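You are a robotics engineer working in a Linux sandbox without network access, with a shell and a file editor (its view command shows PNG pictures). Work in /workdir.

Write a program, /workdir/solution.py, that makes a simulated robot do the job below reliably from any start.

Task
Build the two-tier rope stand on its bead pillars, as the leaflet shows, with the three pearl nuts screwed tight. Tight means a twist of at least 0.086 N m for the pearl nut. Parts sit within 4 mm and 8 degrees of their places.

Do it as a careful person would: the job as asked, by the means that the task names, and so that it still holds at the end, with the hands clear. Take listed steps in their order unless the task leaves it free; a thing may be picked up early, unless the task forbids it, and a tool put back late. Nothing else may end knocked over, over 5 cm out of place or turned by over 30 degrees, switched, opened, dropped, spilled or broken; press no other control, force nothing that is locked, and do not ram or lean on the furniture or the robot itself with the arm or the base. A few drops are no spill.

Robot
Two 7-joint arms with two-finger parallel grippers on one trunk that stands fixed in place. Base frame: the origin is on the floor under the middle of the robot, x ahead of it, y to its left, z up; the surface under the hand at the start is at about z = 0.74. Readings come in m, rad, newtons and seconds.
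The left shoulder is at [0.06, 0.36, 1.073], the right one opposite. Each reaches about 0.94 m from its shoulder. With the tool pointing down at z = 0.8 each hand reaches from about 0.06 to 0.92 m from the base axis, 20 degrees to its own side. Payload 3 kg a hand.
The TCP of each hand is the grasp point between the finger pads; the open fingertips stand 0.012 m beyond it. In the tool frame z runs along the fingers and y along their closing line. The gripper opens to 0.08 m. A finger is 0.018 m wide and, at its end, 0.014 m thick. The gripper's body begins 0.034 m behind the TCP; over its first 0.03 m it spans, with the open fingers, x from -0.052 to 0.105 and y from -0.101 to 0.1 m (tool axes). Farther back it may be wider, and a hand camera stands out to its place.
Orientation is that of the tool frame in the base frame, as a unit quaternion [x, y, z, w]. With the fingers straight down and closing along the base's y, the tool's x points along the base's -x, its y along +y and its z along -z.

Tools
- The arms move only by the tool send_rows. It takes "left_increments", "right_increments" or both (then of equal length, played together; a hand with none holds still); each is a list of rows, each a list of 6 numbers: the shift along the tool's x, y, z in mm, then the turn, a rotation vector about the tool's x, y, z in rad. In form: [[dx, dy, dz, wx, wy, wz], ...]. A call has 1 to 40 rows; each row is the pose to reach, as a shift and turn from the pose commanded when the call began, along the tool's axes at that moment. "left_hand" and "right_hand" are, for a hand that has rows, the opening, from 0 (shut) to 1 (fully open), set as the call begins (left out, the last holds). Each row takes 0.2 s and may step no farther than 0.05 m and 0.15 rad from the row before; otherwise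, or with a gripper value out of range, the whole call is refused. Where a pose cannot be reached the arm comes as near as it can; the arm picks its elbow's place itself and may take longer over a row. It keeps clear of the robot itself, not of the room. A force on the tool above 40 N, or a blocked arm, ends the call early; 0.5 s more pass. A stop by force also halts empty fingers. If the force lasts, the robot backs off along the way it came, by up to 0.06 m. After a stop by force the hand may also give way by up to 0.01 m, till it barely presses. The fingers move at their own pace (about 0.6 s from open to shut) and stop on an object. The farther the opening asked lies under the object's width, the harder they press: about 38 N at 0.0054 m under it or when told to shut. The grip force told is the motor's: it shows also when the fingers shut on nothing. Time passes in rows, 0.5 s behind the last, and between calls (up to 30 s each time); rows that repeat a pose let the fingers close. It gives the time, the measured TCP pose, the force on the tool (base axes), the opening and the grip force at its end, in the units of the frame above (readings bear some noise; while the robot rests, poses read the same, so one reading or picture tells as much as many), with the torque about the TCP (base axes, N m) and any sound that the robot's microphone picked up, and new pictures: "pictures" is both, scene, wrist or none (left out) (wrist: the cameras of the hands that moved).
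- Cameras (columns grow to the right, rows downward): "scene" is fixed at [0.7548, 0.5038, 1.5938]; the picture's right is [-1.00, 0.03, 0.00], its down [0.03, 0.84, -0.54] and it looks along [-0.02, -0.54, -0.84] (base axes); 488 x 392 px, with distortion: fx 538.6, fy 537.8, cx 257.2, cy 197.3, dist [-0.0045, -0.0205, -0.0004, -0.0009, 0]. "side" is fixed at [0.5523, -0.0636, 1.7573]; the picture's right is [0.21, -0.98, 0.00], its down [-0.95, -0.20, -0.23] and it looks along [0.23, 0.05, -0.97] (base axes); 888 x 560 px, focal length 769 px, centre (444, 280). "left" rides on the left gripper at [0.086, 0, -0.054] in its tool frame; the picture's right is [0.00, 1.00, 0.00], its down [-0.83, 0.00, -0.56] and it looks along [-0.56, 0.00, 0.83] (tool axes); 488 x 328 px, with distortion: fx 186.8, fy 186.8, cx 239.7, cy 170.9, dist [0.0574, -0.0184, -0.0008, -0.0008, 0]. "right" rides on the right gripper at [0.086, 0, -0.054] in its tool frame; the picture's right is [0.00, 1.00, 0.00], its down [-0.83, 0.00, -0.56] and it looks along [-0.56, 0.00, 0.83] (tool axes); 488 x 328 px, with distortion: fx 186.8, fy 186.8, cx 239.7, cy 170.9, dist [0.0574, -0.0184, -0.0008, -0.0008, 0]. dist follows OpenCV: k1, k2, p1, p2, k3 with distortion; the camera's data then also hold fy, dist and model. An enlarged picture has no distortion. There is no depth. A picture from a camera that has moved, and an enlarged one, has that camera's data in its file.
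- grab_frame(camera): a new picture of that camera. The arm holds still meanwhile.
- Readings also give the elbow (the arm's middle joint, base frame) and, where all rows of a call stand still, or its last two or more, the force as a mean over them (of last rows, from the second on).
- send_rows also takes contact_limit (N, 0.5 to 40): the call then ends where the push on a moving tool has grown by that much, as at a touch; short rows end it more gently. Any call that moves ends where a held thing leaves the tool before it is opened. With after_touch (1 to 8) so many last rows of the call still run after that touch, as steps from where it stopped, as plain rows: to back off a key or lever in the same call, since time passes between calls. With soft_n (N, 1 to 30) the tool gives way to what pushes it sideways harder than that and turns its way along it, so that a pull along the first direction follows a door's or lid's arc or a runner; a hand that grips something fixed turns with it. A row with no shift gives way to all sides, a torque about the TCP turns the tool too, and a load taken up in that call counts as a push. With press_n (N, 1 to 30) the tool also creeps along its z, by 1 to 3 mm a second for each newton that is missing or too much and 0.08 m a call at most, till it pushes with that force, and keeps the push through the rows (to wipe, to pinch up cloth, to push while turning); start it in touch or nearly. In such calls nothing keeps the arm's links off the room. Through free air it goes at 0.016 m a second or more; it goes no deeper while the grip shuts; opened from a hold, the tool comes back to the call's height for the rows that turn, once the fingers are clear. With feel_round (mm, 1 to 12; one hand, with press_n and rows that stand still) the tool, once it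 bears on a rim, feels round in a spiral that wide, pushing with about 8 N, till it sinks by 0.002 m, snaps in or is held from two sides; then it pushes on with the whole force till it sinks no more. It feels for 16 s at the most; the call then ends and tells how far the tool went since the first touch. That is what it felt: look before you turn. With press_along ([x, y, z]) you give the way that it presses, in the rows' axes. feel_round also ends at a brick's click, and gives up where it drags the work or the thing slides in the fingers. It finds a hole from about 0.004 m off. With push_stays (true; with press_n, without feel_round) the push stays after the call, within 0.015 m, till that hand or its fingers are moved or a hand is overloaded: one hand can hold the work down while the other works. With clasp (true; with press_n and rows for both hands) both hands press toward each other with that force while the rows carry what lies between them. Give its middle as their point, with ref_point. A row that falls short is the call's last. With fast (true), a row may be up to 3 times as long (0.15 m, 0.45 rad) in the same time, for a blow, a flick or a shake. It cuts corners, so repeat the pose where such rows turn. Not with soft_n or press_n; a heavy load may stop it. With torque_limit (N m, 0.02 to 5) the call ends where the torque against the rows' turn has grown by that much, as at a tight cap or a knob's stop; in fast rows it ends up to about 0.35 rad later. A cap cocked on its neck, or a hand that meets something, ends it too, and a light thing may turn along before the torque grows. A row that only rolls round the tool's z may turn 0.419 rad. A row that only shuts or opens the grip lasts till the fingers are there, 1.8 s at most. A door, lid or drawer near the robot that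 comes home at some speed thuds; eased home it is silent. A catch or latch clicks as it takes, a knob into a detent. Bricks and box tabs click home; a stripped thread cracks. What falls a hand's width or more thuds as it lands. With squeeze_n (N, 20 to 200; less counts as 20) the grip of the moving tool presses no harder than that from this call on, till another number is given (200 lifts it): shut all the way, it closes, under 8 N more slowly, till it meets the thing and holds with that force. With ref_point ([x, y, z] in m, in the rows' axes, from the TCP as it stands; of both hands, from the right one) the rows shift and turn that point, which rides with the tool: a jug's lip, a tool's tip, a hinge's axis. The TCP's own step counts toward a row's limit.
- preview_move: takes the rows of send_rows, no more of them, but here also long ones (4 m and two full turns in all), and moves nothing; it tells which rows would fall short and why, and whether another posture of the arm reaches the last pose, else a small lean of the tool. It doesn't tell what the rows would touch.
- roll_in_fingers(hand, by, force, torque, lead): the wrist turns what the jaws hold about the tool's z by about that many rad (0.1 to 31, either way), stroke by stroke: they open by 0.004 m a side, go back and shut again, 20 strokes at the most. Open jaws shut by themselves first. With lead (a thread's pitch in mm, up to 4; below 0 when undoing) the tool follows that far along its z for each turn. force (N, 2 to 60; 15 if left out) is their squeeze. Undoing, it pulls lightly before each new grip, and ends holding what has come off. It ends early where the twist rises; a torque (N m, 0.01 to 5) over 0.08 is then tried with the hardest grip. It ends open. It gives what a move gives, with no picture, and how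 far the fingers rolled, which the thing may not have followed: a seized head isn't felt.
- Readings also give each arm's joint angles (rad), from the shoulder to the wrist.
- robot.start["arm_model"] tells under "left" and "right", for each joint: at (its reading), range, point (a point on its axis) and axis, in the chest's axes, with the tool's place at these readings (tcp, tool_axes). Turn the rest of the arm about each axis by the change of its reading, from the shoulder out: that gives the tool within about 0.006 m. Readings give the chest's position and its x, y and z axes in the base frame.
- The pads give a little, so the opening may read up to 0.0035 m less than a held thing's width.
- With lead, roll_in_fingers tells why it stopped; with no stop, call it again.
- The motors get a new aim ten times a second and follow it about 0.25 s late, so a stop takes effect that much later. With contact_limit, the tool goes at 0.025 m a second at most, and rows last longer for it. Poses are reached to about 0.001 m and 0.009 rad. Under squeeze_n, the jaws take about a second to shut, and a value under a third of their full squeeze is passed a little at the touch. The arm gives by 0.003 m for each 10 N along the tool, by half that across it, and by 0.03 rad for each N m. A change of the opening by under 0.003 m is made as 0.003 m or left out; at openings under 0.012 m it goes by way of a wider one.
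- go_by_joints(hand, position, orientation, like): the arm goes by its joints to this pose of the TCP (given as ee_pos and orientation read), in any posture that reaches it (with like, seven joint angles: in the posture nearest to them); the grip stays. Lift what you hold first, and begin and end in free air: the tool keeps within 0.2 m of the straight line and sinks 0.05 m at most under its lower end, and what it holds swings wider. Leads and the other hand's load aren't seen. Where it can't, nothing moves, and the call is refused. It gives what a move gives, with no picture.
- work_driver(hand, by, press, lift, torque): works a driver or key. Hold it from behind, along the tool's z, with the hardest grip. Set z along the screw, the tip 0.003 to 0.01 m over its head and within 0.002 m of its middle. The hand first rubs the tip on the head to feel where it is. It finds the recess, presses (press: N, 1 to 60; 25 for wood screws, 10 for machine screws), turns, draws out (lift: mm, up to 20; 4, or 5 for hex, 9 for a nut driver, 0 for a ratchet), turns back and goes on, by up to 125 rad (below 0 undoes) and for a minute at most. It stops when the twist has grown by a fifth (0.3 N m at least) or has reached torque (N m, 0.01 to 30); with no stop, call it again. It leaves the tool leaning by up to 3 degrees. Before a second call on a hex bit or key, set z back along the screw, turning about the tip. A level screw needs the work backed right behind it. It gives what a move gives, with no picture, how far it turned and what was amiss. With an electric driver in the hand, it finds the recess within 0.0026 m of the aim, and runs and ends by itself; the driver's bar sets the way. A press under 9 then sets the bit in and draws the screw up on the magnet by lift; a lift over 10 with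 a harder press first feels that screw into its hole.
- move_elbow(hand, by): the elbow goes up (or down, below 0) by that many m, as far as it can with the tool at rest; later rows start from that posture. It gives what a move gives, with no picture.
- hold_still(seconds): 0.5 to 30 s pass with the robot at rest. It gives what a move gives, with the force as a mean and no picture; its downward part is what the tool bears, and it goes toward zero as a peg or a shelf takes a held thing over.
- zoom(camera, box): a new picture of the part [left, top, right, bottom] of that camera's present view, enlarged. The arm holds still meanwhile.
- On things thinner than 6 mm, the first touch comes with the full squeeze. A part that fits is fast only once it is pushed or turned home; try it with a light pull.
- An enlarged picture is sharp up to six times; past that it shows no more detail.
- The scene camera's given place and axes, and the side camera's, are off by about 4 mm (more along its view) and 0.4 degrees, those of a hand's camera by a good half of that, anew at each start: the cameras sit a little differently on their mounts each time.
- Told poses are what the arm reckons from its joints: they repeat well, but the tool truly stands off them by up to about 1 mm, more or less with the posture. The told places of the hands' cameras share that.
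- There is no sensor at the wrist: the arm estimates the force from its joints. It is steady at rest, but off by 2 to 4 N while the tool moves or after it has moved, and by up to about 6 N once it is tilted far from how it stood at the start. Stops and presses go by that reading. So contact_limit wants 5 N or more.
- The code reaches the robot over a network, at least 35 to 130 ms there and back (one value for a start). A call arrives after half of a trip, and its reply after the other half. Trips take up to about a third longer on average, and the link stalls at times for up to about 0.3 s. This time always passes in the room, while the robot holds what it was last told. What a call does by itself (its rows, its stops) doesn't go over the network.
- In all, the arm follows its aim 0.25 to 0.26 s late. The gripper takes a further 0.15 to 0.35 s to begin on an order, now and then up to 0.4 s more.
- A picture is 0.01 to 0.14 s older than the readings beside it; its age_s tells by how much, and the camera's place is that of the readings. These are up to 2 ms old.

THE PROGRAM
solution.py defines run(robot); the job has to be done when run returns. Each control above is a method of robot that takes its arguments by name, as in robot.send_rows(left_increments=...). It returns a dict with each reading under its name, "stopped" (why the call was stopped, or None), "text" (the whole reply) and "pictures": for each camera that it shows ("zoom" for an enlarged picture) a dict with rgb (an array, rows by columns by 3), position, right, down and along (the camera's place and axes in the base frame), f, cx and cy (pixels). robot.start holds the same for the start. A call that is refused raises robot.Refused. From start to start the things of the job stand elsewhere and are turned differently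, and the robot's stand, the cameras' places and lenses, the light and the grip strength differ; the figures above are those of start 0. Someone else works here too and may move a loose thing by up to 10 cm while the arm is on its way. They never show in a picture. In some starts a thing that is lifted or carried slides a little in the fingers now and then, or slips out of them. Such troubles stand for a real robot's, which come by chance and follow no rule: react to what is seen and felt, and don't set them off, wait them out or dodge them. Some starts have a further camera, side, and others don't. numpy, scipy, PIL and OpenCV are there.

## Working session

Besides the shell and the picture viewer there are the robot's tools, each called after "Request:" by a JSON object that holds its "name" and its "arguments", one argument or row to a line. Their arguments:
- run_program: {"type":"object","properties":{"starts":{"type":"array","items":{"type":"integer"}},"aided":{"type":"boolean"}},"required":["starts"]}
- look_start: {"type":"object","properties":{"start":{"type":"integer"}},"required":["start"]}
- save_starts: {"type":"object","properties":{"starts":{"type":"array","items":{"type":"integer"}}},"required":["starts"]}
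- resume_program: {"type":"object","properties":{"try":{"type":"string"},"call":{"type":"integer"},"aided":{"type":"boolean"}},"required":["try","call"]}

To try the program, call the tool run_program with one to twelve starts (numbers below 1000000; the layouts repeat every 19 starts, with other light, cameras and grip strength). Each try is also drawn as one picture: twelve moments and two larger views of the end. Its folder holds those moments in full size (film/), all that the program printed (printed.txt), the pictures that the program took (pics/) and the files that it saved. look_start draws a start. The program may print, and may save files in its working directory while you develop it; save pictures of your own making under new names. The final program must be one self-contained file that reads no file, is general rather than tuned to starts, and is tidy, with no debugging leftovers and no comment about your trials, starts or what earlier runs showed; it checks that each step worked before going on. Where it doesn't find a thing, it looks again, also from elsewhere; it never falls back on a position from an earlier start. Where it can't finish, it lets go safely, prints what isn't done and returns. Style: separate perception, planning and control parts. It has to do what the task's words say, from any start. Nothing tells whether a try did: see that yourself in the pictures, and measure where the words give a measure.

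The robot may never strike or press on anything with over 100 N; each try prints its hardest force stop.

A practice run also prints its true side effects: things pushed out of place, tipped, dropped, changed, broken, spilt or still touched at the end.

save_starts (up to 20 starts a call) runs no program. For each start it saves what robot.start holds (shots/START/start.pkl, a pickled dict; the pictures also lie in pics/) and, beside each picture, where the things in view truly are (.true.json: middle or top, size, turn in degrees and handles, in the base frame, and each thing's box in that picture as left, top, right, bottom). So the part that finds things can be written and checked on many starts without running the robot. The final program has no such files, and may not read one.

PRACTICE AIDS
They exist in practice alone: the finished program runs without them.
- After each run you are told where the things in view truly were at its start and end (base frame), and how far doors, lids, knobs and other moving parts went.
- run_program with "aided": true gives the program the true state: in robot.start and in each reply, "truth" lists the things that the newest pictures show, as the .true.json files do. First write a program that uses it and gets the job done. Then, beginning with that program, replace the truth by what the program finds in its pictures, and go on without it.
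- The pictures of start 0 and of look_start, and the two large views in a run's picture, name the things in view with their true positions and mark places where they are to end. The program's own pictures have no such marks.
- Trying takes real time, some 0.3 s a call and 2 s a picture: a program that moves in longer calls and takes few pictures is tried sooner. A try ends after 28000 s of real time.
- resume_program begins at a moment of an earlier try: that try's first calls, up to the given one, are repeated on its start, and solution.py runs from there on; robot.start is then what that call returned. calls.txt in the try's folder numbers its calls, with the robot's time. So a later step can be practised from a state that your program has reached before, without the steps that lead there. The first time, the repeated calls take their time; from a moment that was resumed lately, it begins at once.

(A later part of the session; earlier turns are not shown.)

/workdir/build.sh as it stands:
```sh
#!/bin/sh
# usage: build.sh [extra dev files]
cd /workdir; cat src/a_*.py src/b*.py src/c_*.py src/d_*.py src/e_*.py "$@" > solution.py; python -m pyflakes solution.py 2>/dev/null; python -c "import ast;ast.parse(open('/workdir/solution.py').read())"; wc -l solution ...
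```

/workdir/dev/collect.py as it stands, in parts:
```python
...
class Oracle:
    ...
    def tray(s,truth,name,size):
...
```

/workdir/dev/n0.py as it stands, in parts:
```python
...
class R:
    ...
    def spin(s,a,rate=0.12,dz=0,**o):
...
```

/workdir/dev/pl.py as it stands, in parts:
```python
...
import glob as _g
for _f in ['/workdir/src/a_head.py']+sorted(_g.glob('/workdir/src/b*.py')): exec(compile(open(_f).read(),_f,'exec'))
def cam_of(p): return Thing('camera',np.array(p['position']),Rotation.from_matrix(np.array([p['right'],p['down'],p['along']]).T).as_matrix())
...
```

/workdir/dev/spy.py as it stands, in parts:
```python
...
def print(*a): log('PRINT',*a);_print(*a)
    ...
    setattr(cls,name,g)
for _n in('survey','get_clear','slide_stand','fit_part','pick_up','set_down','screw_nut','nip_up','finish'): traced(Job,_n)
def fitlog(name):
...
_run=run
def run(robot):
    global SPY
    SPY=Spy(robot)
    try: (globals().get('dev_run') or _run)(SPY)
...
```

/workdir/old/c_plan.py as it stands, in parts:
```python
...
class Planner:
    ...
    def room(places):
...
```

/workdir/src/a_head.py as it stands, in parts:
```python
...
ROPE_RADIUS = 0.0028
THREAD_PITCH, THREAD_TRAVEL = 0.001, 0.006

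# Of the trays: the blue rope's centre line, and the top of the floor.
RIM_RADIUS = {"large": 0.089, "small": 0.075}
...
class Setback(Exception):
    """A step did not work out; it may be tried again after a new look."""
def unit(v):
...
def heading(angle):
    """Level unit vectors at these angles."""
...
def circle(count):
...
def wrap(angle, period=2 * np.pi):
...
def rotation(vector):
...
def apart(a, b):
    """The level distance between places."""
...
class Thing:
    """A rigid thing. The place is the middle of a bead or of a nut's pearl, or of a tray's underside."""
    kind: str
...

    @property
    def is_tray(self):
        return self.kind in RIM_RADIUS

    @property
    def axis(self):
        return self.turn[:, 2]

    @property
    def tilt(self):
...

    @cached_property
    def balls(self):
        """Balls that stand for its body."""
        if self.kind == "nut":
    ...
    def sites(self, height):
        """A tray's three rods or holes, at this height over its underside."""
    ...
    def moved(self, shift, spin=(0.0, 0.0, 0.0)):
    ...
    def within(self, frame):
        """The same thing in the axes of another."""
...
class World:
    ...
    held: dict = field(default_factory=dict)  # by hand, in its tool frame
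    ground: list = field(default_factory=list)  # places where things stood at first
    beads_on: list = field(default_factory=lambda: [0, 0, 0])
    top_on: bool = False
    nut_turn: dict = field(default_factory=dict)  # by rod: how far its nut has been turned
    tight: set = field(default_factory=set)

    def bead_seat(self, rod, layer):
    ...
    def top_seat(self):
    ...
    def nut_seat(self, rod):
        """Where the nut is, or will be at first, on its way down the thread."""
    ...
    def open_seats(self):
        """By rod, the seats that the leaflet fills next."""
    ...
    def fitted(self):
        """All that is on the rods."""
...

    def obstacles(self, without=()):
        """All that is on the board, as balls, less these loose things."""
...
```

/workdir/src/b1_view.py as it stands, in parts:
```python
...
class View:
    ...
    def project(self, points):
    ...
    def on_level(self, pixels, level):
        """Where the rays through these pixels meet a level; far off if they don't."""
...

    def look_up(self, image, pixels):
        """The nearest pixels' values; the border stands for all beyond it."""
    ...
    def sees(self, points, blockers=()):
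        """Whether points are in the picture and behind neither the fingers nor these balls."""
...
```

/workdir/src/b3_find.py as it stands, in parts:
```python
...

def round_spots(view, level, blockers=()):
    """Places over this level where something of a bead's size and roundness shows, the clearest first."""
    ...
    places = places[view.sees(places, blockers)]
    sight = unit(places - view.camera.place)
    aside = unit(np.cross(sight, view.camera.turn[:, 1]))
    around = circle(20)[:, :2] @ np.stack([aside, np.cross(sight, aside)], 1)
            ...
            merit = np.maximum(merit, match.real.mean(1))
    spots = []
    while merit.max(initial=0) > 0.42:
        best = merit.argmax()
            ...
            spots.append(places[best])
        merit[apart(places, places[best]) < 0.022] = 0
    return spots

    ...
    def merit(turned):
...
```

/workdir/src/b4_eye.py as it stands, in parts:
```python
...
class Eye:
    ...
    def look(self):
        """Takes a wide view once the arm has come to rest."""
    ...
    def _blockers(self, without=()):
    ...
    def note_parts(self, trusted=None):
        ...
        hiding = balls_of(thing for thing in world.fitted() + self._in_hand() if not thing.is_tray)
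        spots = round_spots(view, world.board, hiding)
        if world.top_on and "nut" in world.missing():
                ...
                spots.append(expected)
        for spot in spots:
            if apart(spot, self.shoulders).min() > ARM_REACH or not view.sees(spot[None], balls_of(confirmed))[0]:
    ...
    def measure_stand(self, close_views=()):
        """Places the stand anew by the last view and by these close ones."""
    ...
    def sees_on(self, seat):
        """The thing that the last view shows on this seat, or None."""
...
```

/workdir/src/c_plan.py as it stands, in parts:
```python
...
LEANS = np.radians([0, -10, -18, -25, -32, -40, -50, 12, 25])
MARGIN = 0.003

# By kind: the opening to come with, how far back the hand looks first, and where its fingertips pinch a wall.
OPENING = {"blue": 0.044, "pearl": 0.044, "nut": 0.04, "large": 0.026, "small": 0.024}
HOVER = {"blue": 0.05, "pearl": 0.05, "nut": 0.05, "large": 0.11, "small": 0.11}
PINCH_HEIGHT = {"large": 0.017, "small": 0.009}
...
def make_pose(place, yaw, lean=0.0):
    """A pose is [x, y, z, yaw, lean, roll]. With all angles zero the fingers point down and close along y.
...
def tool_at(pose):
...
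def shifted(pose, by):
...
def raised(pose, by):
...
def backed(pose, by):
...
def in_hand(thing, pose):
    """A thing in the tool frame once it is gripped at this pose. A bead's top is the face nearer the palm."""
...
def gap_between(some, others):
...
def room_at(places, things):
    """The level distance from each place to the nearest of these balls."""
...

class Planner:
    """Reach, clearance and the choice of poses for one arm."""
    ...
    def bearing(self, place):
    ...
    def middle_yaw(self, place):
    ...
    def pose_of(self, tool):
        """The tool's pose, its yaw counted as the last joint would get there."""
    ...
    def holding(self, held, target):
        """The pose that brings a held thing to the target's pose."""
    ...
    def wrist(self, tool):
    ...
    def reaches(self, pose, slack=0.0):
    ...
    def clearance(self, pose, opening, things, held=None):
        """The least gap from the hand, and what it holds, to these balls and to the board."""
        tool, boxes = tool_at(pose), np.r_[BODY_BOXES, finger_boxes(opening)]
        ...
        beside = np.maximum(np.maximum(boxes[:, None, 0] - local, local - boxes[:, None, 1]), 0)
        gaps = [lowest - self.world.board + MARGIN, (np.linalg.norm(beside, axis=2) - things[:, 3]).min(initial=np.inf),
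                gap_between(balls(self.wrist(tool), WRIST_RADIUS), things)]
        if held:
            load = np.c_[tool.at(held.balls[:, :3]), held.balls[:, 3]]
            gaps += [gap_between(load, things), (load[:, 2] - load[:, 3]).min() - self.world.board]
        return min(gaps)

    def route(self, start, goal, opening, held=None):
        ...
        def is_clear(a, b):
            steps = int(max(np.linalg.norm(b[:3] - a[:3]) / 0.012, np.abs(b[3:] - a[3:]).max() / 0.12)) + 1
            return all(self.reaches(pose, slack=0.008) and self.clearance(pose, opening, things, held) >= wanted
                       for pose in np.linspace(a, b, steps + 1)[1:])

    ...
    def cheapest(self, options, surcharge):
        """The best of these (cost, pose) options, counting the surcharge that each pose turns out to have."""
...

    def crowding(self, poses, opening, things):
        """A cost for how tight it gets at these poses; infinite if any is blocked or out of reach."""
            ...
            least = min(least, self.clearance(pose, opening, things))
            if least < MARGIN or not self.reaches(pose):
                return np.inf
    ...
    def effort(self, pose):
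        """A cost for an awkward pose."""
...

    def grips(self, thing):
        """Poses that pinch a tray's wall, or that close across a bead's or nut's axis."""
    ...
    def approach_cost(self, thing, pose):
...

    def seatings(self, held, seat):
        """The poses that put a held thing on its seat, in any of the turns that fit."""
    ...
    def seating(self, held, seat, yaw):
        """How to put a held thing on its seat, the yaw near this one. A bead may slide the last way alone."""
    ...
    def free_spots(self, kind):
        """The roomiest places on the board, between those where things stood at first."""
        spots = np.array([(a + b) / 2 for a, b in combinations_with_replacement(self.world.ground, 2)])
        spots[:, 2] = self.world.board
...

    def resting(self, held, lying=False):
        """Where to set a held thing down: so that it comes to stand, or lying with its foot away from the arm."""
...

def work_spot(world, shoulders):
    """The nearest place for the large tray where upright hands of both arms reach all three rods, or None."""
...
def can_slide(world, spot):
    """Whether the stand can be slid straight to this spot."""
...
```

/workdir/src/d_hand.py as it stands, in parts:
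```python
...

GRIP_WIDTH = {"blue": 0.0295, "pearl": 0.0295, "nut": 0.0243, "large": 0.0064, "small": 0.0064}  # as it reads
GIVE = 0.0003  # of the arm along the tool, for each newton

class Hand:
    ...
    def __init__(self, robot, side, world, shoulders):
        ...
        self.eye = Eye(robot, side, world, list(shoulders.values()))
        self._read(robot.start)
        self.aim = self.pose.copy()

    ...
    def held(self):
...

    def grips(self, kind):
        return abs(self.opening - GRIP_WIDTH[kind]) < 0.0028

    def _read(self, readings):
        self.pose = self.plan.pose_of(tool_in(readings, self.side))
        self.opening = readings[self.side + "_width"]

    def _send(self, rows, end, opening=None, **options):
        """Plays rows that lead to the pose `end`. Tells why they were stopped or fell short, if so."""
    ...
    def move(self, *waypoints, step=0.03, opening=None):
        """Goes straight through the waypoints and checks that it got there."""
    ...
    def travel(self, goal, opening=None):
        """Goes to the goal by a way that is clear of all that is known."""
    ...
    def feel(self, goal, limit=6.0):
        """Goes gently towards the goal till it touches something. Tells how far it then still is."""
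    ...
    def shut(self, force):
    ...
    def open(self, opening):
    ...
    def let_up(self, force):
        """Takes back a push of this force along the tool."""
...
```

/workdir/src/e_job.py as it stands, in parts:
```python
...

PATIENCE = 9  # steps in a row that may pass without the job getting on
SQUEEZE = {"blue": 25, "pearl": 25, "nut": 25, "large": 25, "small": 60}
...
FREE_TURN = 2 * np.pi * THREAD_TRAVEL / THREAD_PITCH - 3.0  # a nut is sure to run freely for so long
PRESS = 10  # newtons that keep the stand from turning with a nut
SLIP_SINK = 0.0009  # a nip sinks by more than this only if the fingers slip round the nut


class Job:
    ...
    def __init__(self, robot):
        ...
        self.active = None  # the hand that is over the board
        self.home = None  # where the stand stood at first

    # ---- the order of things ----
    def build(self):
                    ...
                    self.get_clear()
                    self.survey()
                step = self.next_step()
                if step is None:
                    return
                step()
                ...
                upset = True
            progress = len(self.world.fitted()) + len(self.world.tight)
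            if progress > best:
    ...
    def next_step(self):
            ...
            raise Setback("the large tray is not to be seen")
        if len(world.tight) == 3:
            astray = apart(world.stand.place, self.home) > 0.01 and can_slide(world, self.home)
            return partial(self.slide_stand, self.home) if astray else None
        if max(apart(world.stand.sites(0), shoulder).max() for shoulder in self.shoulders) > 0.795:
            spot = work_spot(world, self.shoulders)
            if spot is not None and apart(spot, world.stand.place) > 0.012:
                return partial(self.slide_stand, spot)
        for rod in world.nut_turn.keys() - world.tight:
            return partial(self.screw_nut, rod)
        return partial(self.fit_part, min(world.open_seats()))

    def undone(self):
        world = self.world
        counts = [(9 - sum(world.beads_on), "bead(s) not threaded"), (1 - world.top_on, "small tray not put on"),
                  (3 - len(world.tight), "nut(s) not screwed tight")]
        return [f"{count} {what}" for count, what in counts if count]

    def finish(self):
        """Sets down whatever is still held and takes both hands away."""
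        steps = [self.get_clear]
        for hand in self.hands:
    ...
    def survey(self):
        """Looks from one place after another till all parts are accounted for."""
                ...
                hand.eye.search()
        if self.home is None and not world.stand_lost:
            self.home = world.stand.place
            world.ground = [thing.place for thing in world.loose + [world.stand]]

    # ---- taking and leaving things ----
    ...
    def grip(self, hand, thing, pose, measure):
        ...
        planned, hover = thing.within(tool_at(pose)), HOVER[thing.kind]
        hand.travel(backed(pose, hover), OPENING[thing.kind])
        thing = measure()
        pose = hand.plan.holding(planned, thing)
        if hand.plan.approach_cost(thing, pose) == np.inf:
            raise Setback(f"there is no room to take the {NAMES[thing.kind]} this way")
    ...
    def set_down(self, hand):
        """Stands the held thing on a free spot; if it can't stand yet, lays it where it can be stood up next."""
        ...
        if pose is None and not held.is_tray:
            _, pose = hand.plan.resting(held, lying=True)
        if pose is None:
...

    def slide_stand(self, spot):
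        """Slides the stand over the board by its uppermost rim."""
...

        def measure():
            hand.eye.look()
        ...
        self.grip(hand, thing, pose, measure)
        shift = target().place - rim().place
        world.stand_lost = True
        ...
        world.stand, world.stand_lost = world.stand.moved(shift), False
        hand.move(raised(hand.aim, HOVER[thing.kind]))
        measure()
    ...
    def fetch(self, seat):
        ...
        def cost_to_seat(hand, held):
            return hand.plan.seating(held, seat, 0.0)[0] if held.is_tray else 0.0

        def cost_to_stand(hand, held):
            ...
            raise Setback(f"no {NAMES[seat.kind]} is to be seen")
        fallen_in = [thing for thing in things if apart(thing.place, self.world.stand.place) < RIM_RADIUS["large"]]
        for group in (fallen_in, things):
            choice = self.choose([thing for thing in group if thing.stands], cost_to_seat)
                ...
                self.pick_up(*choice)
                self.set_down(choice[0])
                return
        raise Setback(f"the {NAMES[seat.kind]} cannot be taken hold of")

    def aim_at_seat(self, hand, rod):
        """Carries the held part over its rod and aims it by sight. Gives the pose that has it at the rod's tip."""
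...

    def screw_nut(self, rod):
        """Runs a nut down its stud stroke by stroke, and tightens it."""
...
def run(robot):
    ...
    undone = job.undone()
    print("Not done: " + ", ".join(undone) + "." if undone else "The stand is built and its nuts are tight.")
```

```bash
cd /workdir; cp -r src old/src_020; cat > dev/ed.py <<'E'
def sub(p,a,b,n=1):
    p='/workdir/src/'+p+'.py';s=open(p).read()
    assert s.count(a)==n,(p,s.count(a),a[:70])
    open(p,'w').write(s.replace(a,b))
def between(p,a,b,new):
    p='/workdir/src/'+p+'.py';s=open(p).read()
    assert s.count(a)==1,(p,s.count(a),a);i=s.index(a);j=s.index(b,i) if b else len(s)
    open(p,'w').write(s[:i]+new+s[j:])
E
python - <<'E'
import sys;sys.path.insert(0,'dev')
from ed import *
# ---- head
sub('a_head','THREAD_PITCH, THREAD_TRAVEL = 0.001, 0.006\n','THREAD_PITCH, THREAD_TRAVEL = 0.001, 0.006\nTIGHT = 0.086  # N m\n')
sub('a_head','''    @cached_property
    def balls(self):
        """Balls that stand''','''    @property
    def ground(self):
        """The height of what a bead or nut rests on."""
        return self.place[2] - (STANDING if self.stands else LYING)[self.kind]

    @cached_property
    def balls(self):
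        """Balls that stand''')
sub('a_head','''    ground: list = field(default_factory=list)  # places where things stood at first
''','''    first_places: list = field(default_factory=list)
''')
sub('a_head','''    tight: set = field(default_factory=set)
''','''    snug: set = field(default_factory=set)
    tight: dict = field(default_factory=dict)  # by rod: the twist that its nut took
''')
sub('a_head','''    def obstacles(self, without=()):''','''    def floors(self):
        """What a bead or nut may rest on besides the board, each as its middle and its radius, the uppermost last."""
        beside_board = [(np.r_[part.place[:2], TABLE_HEIGHT], 0.05) for part in self.loose
                        if not part.is_tray and part.ground < (self.board + TABLE_HEIGHT) / 2]
        trays = [thing for thing in [self.stand] + self.loose if thing and thing.is_tray and thing.stands]
        trays += [self.top_seat()] if self.top_on else []
        return beside_board + [(tray.at(FLOOR[tray.kind] * UP), RIM_RADIUS[tray.kind]) for tray in trays]

    def level_under(self, places):
        level = np.full(np.shape(places)[:-1], self.board)
        for middle, radius in self.floors():
            level = np.where(apart(places, middle) < radius, middle[2], level)
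        return level

    def obstacles(self, without=()):''')
# ---- find
between('b3_find','def round_spots(','    sight = unit(places - view.camera.place)\n    aside','''def round_spots(view, world, blockers=()):
    """Places over the board or a tray where something of a bead's size and roundness shows, the clearest first."""
    pixels = np.mgrid[4:view.size[0] - 4:1.5, 4:view.size[1] - 4:1.5].reshape(2, -1).T
    places = []
    for level in {world.board} | {middle[2] for middle, _ in world.floors()}:
        over = view.on_level(pixels, level + BEAD_RADIUS)
        places.append(over[world.level_under(over) == level])
    places = np.concatenate(places)
    places = places[np.linalg.norm(places - view.camera.place, axis=1) < SIGHT]
    places = places[view.sees(places, blockers)]
''')
sub('b3_find','''    spots = []
    while merit''','''    spots = []
    while merit''')
sub('b3_find','''        merit[apart(places, places[best]) < 0.022] = 0
''','''        merit[view.off_ray(places[best], places) < 0.02] = 0
''')
sub('b1_view','''    def look_up(self, image''','''    def off_ray(self, place, points):
        """How far these points lie from the line of sight through a place."""
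        return np.linalg.norm(np.cross(points - place, unit(place - self.camera.place)), axis=-1)

    def look_up(self, image''')
between('b4_eye','        spots = round_spots(view, world.board, hiding)','        for spot in spots:','''        spots = round_spots(view, world, hiding)
        confirmed = []
        for part in [thing for thing in world.loose if not thing.is_tray]:
            around = part.place + 0.018 * circle(12) @ view.camera.turn.T
            near = np.linalg.norm(part.place - view.camera.place) < 0.8 * SIGHT
            if part is trusted or any(view.off_ray(part.place, spot) < 0.006 for spot in spots):
                confirmed.append(part)
            elif near and view.sees(around, self._blockers([part])).all():
                world.loose.remove(part)
                spots.append(view.on_level(view.project(part.place[None]), part.ground + BEAD_RADIUS)[0])
''')
# ---- plan
sub('c_plan','''MARGIN = 0.003
''','''MARGIN, LEAST_MARGIN = 0.003, 0.001
''')
sub('c_plan','''HOVER = {''','''NARROW_OPENING = {"blue": 0.036, "pearl": 0.036, "nut": 0.032}
HOVER = {''')
sub('c_plan','''class Planner:''','''def is_cramped(thing, world):
    """Whether a bead or nut lies in a tray or close by something."""
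    return not thing.is_tray and gap_between(thing.balls, world.obstacles(without=[thing])) < 0.018


def is_among_rods(part, world):
    return not world.top_on and apart(part.place, world.stand.place) < RIM_RADIUS["large"]


def opening_for(thing, world):
    return (NARROW_OPENING if is_cramped(thing, world) else OPENING)[thing.kind]


def roomy_spots(part, world):
    """Places near a cramped part where the fingers would get at it, and the things that it can't be pushed through."""
    things = world.obstacles(without=[part])
    things = things[np.abs(things[:, 2] - part.place[2]) < 0.012]
    if is_among_rods(part, world):
        return world.stand.at(-0.052 * circle(3)), things
    spots = part.place + 0.03 * circle(12)
    return [spots[room_at(spots, things).argmax()]], things


class Planner:''')
sub('c_plan','''        gaps = [lowest - self.world.board + MARGIN, (np.linalg.norm(beside, axis=2) - things[:, 3]).min(initial=np.inf),
                gap_between(balls(self.wrist(tool), WRIST_RADIUS), things)]
        if held:
            load = np.c_[tool.at(held.balls[:, :3]), held.balls[:, 3]]
            gaps += [gap_between(load, things), (load[:, 2] - load[:, 3]).min() - self.world.board]
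''','''        level = self.world.level_under(pose)
        gaps = [lowest - level + MARGIN, (np.linalg.norm(beside, axis=2) - things[:, 3]).min(initial=np.inf),
                gap_between(balls(self.wrist(tool), WRIST_RADIUS), things)]
        if held:
            load = np.c_[tool.at(held.balls[:, :3]), held.balls[:, 3]]
            gaps += [gap_between(load, things), (load[:, 2] - load[:, 3]).min() - min(level, self.world.board)]
''')
sub('c_plan','to these balls and to the board.','to these balls and to what is under it.')
sub('c_plan','''            return all(self.reaches(pose, slack=0.008) and self.clearance(pose, opening, things, held) >= wanted
''','''            least = max(wanted, MARGIN) if apart(a, b) > 0.01 else wanted
            return all(self.reaches(pose, slack=0.008) and self.clearance(pose, opening, things, held) >= least
''')
sub('c_plan','''    def crowding(self, poses, opening, things):''','''    def crowding(self, poses, opening, things, margin=MARGIN):''')
sub('c_plan','''            if least < MARGIN or not''','''            if least < margin or not''')
between('c_plan','    def grips(self, thing):','    def seatings(','''    def tray_grips(self, tray):
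        """Poses that pinch a tray's wall."""
        leans = [0.0] if tray.stands else [0.0, 0.35, -0.35]
        for angle, across, lean in product(np.arange(24) * np.pi / 12, (np.pi / 2, -np.pi / 2), leans):
            height = PINCH_HEIGHT[tray.kind] + FINGERTIP + 0.008 * abs(lean)
            local = make_pose(RIM_RADIUS[tray.kind] * heading(angle) + height * UP, angle + across, lean)
            yield 0.0, self.pose_of(tool_at(local).on(tray))

    def part_grips(self, part):
        """Poses that close across a bead's or nut's axis, and for a cramped one also askew and off its middle."""
        along = np.arctan2(part.axis[1], part.axis[0])
        turns = np.arange(36) * np.pi / 18 if part.stands else [0.0, np.pi]
        rolls, asides, back = [0.0], [0.0], 0.005
        if is_cramped(part, self.world):
            turns = [turn for turn in np.arange(48) * np.pi / 24
                     if part.stands or part.kind != "nut" or abs(np.sin(turn)) < 0.3]
            rolls, asides, back = [0.0, 0.35, -0.35], [0.0, 0.0045, -0.0045], 0.0075
        for turn, lean, roll in product(turns, LEANS, rolls):
            pose = self.pose_of(tool_at(np.r_[part.place, turn + along * (not part.stands), lean, roll]))
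            tool = tool_at(pose)
            for aside in asides:
                place = tool.at([aside, 0.0, -max(back, 0.005 + 0.0035 * lean ** 2)])
                yield 100 * abs(aside) + 2 * abs(tool.turn[:, 1] @ part.axis), np.r_[place, pose[3:]]

    def approach(self, thing):
        """The cost of going in for a thing, as a function of the pose that grips it."""
        things = self.world.obstacles(without=[] if thing.is_tray else [thing])
        opening, margin = opening_for(thing, self.world), LEAST_MARGIN if is_cramped(thing, self.world) else MARGIN

        def cost(pose):
            axis = tool_at(pose).axis
            way = [shifted(pose, -by * axis) for by in np.linspace(0, HOVER[thing.kind], 8)]
            return self.crowding(way + [raised(pose, 0.02)], opening, things, margin)
        return cost

    def grasp(self, thing, then=lambda held: 0.0):
        """Where to take hold of a thing; `then` tells what the next move would cost with it held so."""
        approach = self.approach(thing)

        def surcharge(pose):
            cost = approach(pose)
            return cost + then(in_hand(thing, pose)) if cost < np.inf else cost

        grips = self.tray_grips(thing) if thing.is_tray else self.part_grips(thing)
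        return self.cheapest([(fault + self.effort(pose), pose) for fault, pose in grips], surcharge)

    def nudge(self, part, push, opening):
        """From where a fingertip can give a part this level push."""
        things, way = self.world.obstacles(without=[part]), unit(push)
        behind = part.place - (part.balls[:, 3] - (part.balls[:, :3] - part.place) @ way).max() * way
        tips = [(0.0, 0.0145)] if opening == 0 else [(side * (opening / 2 + 0.007), 0.0075) for side in (1, -1)]
        options = []
        for quarter, lean, (y, half), height in product(range(4), (0, 0.25, -0.25, 0.5, -0.5), tips, (-0.002, 0.006)):
            tool = tool_at(make_pose(behind, np.arctan2(way[1], way[0]) + quarter * np.pi / 2, lean))
            tip = behind - (0.002 + (half if quarter % 2 else 0.01)) * way + height * UP
            pose = self.pose_of(tool.moved(tip - tool.at([0.0, y, FINGERTIP])))
            options.append((0.3 * self.effort(pose) + 30 * height, pose))
        return self.cheapest(options, lambda pose: 0.3 * self.crowding(
            [shifted(pose, share * push) for share in np.linspace(0, 1, 6)]
            + [raised(pose, by) for by in np.arange(0.01, 0.1, 0.015)], opening, things, LEAST_MARGIN))

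    def nudges(self, part):
        """Ways to push a cramped part to where there is room, each as cost, pose, push and opening."""
        spots, things = roomy_spots(part, self.world)
        for spot, veer, opening in product(spots, np.arange(-3, 4) * 0.35, (0.0, FULL_OPENING)):
            wanted = np.r_[(spot - part.place)[:2], 0.0]
            length = np.clip(np.linalg.norm(wanted) * np.cos(veer), 0.012, 0.04)
            way = rotation(veer * UP) @ unit(wanted)
            if room_at(np.linspace(part.place, part.place + length * way, 6), things).min() > 0.008:
                cost, pose = self.nudge(part, (length + 0.003) * way, opening)
                yield cost + 40 * apart(part.place + length * way, spot), pose, (length + 0.003) * way, opening

''')
sub('c_plan','self.world.ground, 2)','self.world.first_places, 2)')
between('c_plan','    def resting(','def work_spot','''    def resting(self, held, like=None):
        """Where to set a held thing down so that it comes to stand.

        Given a pose, it is laid down with that pose's slant instead, its foot away from the arm.
        """
        things, options = self.world.obstacles(), []
        for (rank, spot), yaw in product(enumerate(self.free_spots(held.kind)), np.arange(12) * np.pi / 6):
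            if like is None:  # a bead or nut rights itself from a small tilt
                pose = self.holding(held, Thing(held.kind, spot, rotation(yaw * UP)))
                leans = pose[4] - np.sign(pose[4]) * np.arange(0, 0.01 if held.is_tray else 0.4, 0.09)
            else:
                pose, leans = self.pose_of(tool_at(np.r_[spot, yaw, like[4:]])), [like[4]]
            for lean in leans:
                leaning = np.r_[0, 0, 0, pose[3], lean, pose[5]]
                thing = held.on(tool_at(leaning))
                height = STANDING[held.kind] + 0.007 * np.sin(thing.tilt) if thing.tilt < 0.7 else LYING[held.kind]
                leaning = shifted(leaning, spot + (height + 0.001) * UP - thing.place)
                fault = 4 * thing.tilt if like is None else 1 + thing.axis @ heading(self.bearing(spot))
                options.append((0.05 * rank + fault + 0.2 * self.effort(leaning), leaning))
        return self.cheapest(options, lambda pose: self.crowding(
            [pose, raised(pose, 0.03), backed(pose, 0.03)], OPENING[held.kind], things))


''')
# ---- hand
sub('d_hand','''GRIP_WIDTH = {"blue": 0.0295, "pearl": 0.0295, "nut": 0.0243, "large": 0.0064, "small": 0.0064}  # as it reads
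''','''GRIP_WIDTH = {"blue": 0.028, "pearl": 0.028, "nut": 0.0245, "large": 0.0075, "small": 0.0075}  # as it reads
''')
sub('d_hand','GRIP_WIDTH[kind]) < 0.0028','GRIP_WIDTH[kind]) < 0.0045')
sub('d_hand','''        self._read(robot.start)
''','''        self.twists = []
        self._read(robot.start)
''')
sub('d_hand','''    def grips(self, kind):''','''    @property
    def twist(self):
        """The torque on the tool about the vertical; a single reading is too noisy."""
        return np.mean(self.twists[-3:])

    def grips(self, kind):''')
sub('d_hand','''        self.opening = readings[self.side + "_width"]
''','''        self.opening = readings[self.side + "_width"]
        self.twists.append(readings[self.side + "_wrist_torque"][2])
''')
# ---- job
sub('e_job','PATIENCE = 9 ','PATIENCE = 14 ')
sub('e_job','''PRESS = 10  # newtons that keep the stand from turning with a nut
SLIP_SINK = 0.0009  # a nip sinks by more than this only if the fingers slip round the nut
''','''PRESSING = {"press_n": 10, "push_stays": True}  # keeps the stand from turning with a nut
SLIP_SINK = 0.0009  # a nip sinks by more than this only if the fingers slip round the nut
HARD_SQUEEZE = 40
''')
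sub('e_job','''        self.home = None  # where the stand stood at first
''','''        self.home = None  # the stand as it stood before it was first slid
        self.slides_home = 0
''')
sub('e_job','''                    self.survey()
                step = self.next_step()
''','''                    self.survey()
                    self.empty_hands()
                step = self.next_step()
''')
sub('e_job','progress = len(self.world.fitted()) + len(self.world.tight)','progress = len(self.world.fitted()) + len(self.world.snug) + len(self.world.tight)')
between('e_job','        if len(world.tight) == 3:','    def undone','''        if len(world.tight) == 3:
            return self.slide_home if self.is_astray() and self.slides_home < 3 else None
        if max(apart(world.stand.sites(0), shoulder).max() for shoulder in self.shoulders) > 0.795:
            spot = work_spot(world, self.shoulders)
            if spot is not None and apart(spot, world.stand.place) > 0.012:
                return partial(self.slide_stand, world.stand.moved(spot - world.stand.place))
        if len(world.snug) == 3:
            return partial(self.tighten_nut, min(world.snug - world.tight.keys()))
        for rod in world.nut_turn.keys() - world.snug:
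            return partial(self.screw_nut, rod)
        return partial(self.fit_part, farthest_seat(world))

    def is_astray(self):
        stand, home = self.world.stand, self.home
        return (home is not None and can_slide(self.world, home.place)
                and (apart(stand.place, home.place) > 0.002 or abs(wrap(stand.yaw - home.yaw)) > 0.05))

''')
between('e_job','        steps = [self.get_clear]','            try:\n                step()','''        for step in [self.get_clear, self.empty_hands] + [partial(self.park, hand) for hand in self.hands]:
''')
sub('e_job','''        if self.home is None and not world.stand_lost:
            self.home = world.stand.place
            world.ground = [thing.place for thing in world.loose + [world.stand]]
''','''        if not world.first_places and not world.stand_lost:
            world.first_places = [thing.place for thing in world.loose + [world.stand]]
''')
sub('e_job','hand.travel(backed(pose, hover), OPENING[thing.kind])','hand.travel(backed(pose, hover), opening_for(thing, self.world))')
sub('e_job','hand.plan.approach_cost(thing, pose) == np.inf','hand.plan.approach(thing)(pose) == np.inf')
sub('e_job','hand.plan.resting(held, lying=True)','hand.plan.resting(held, like=hand.aim)')
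between('e_job','    def slide_stand(','        def measure():','''    def empty_hands(self):
        for hand in self.hands:
            if hand.held:
                self.set_down(hand)

    def nudge(self, part):
        """Pushes a cramped part with a fingertip to where there is more room. Tells whether it could."""
        options = [(*option, hand) for hand in self.hands for option in hand.plan.nudges(part) if option[0] < np.inf]
        if not options:
            return False
        _, pose, push, opening, hand = min(options, key=lambda option: option[0])
        self.use(hand)
        hand.plan.tried.append(pose)
        hand.travel(raised(pose, 0.09), opening)
        self.world.loose.remove(part)
        if hand.feel(pose) > 0.004:
            raise Setback(f"the finger did not get behind the {NAMES[part.kind]}")
        hand.feel(shifted(pose, push))
        hand.move(pose, raised(pose, 0.09), step=0.01)
        self.survey()
        return True

    def slide_home(self):
        self.slides_home += 1
        self.slide_stand(self.home)

    def slide_stand(self, goal):
        """Slides the stand over the board by its uppermost rim."""
        world = self.world

        def rim():
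            return world.top_seat() if world.top_on else world.stand

        def target():
            return Thing(rim().kind, np.r_[goal.place[:2], rim().place[2]], goal.turn)

''')
between('e_job','        shift = target().place - rim().place','        hand.move(raised(hand.aim, HOVER','''        self.home = self.home or world.stand
        there = hand.plan.holding(rim().within(tool_at(hand.aim)), target())
        world.stand_lost = True
        hand.move(there, step=0.01)
        hand.open(OPENING[thing.kind])
        world.stand, world.stand_lost = Thing("large", np.r_[goal.place[:2], world.stand.place[2]], goal.turn), False
''')
sub('e_job','''            return hand.plan.seating(held, seat, 0.0)[0] if held.is_tray else 0.0
''','''            if held.is_tray:
                return hand.plan.seating(held, seat, 0.0)[0]
            return 0.0 if abs(held.axis[1]) < 0.05 else np.inf
''')
sub('e_job','''        fallen_in = [thing for thing in things if apart(thing.place, self.world.stand.place) < RIM_RADIUS["large"]]
''','''        fallen_in = [thing for thing in things if apart(thing.place, self.world.stand.place) < RIM_RADIUS["large"]]
''')
sub('e_job','''                self.set_down(choice[0])
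                return
''','''                self.set_down(choice[0])
                return
            if any(self.nudge(thing) for thing in group if is_cramped(thing, self.world)):
                return
''')
between('e_job','    def screw_nut(','def run(robot)','''    def go_over_nut(self, rod, yaw_of):
        """Brings the nearer hand over a nut, turned as `yaw_of` its middle yaw tells. Gives the hand."""
        place = self.world.nut_seat(rod).place
        hand = min(self.hands, key=lambda hand: apart(place, hand.plan.shoulder) + 0.05 * (hand is not self.active))
        self.use(hand)
        hand.travel(make_pose(place + 0.05 * UP, yaw_of(hand.plan.middle_yaw(place))), NUT_OPENING)
        hand.eye.look()
        hand.eye.measure_stand()
        return hand

    def grip_nut(self, hand, rod, yaw, squeeze):
        """Closes on a nut where the last view shows it."""
        world = self.world
        seat = world.nut_seat(rod)
        nut = hand.eye.sees_on(seat)
        if nut is None or world.nut_turn[rod] > 2 * FREE_TURN:
            del world.nut_turn[rod]
            world.snug.discard(rod)
            raise Setback("the nut is not going down its stud")
        world.stand = world.stand.moved(np.r_[nut.place[:2] - seat.place[:2], 0.0])
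        pose = make_pose(world.nut_seat(rod).place + NUT_GRIP * UP, yaw)
        hand.move(raised(pose, 0.008), pose, step=0.015)
        hand.shut(squeeze)
        if not hand.grips("nut"):
            raise Setback("the fingers missed the nut")

    def screw_nut(self, rod):
        """Runs a nut down its stud stroke by stroke till it is snug."""
        world = self.world
        hand = self.go_over_nut(rod, lambda middle: middle + STROKE / 2)
        wound_back = hand.aim[3]
        while rod not in world.snug:
            self.grip_nut(hand, rod, wound_back, SQUEEZE["nut"])
            if world.nut_turn[rod] + STROKE < FREE_TURN:
                world.nut_turn[rod] += STROKE
                hand.spin(STROKE, sink=STROKE / (2 * np.pi) * THREAD_PITCH)
            else:
                self.nip_up(hand, rod)
            hand.open(NUT_OPENING)
            hand.move(raised(hand.aim, 0.012))
            if rod not in world.snug:
                hand.spin(hand.aim[3] - wound_back)
                hand.eye.look()
        hand.move(raised(hand.aim, 0.03))

    def nip_up(self, hand, rod):
        """Turns a lightly gripped nut on in short nips till the fingers slip round it, which makes them sink."""
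        hand.spin(0.0, **PRESSING)
        for _ in range(round(STROKE / NIP)):
            height = hand.pose[2]
            self.world.nut_turn[rod] += NIP
            hand.spin(NIP, rate=0.12, **PRESSING)
            if height - hand.pose[2] > SLIP_SINK:
                self.world.snug.add(rod)
                break
        hand.let_up(PRESSING["press_n"])

    def tighten_nut(self, rod):
        """Turns a snug nut on with a hard grip, a little at a time, till the wrist feels well over the twist asked."""
        world = self.world
        outward = world.stand.yaw + rod * THIRD  # so turned, the fingers keep away from the rim
        hand = self.go_over_nut(rod, lambda middle: middle + wrap(outward - middle, np.pi))
        self.grip_nut(hand, rod, hand.aim[3], HARD_SQUEEZE)
        hand.spin(0.0, **PRESSING)
        at_rest = hand.twist
        for count in range(8):
            hand.spin(0.045, **PRESSING)
            if count >= 2 and hand.twist - at_rest > 2.5 * TIGHT:
                break
        twist = hand.twist - at_rest
        hand.let_up(PRESSING["press_n"])
        hand.open(NUT_OPENING)
        hand.move(raised(hand.aim, 0.04))
        if twist < 1.5 * TIGHT:
            world.snug.discard(rod)
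            raise Setback("the nut is not tight yet")
        world.tight[rod] = twist


''')
sub('e_job','''    print("Not done: " + ", ".join(undone) + "." if undone else "The stand is built and its nuts are tight.")''','''    twists = ", ".join(f"{twist:.2f}" for twist in job.world.tight.values())
    print(f"Not done: {', '.join(undone)}." if undone else f"The stand is built; its nuts took {twists} N m.")''')
sub('c_plan','''def work_spot(''','''def farthest_seat(world):
    """The rod to fill next: the one farthest from its parts, so that none is carried over a higher pillar."""
    def distance(rod):
        return sum(apart(thing.place, seats[rod].place) for thing in world.loose if thing.kind == seats[rod].kind)
    seats = world.open_seats()
    return max(seats, key=distance)


def work_spot(''')
E
sed -i "s/'screw_nut','nip_up','finish'/'screw_nut','nip_up','finish','nudge','tighten_nut'/" dev/spy.py; ./build.sh dev/spy.py; python -m pyflakes --version
```

```text
1879 solution.py
python3.13: No module named pyflakes
```

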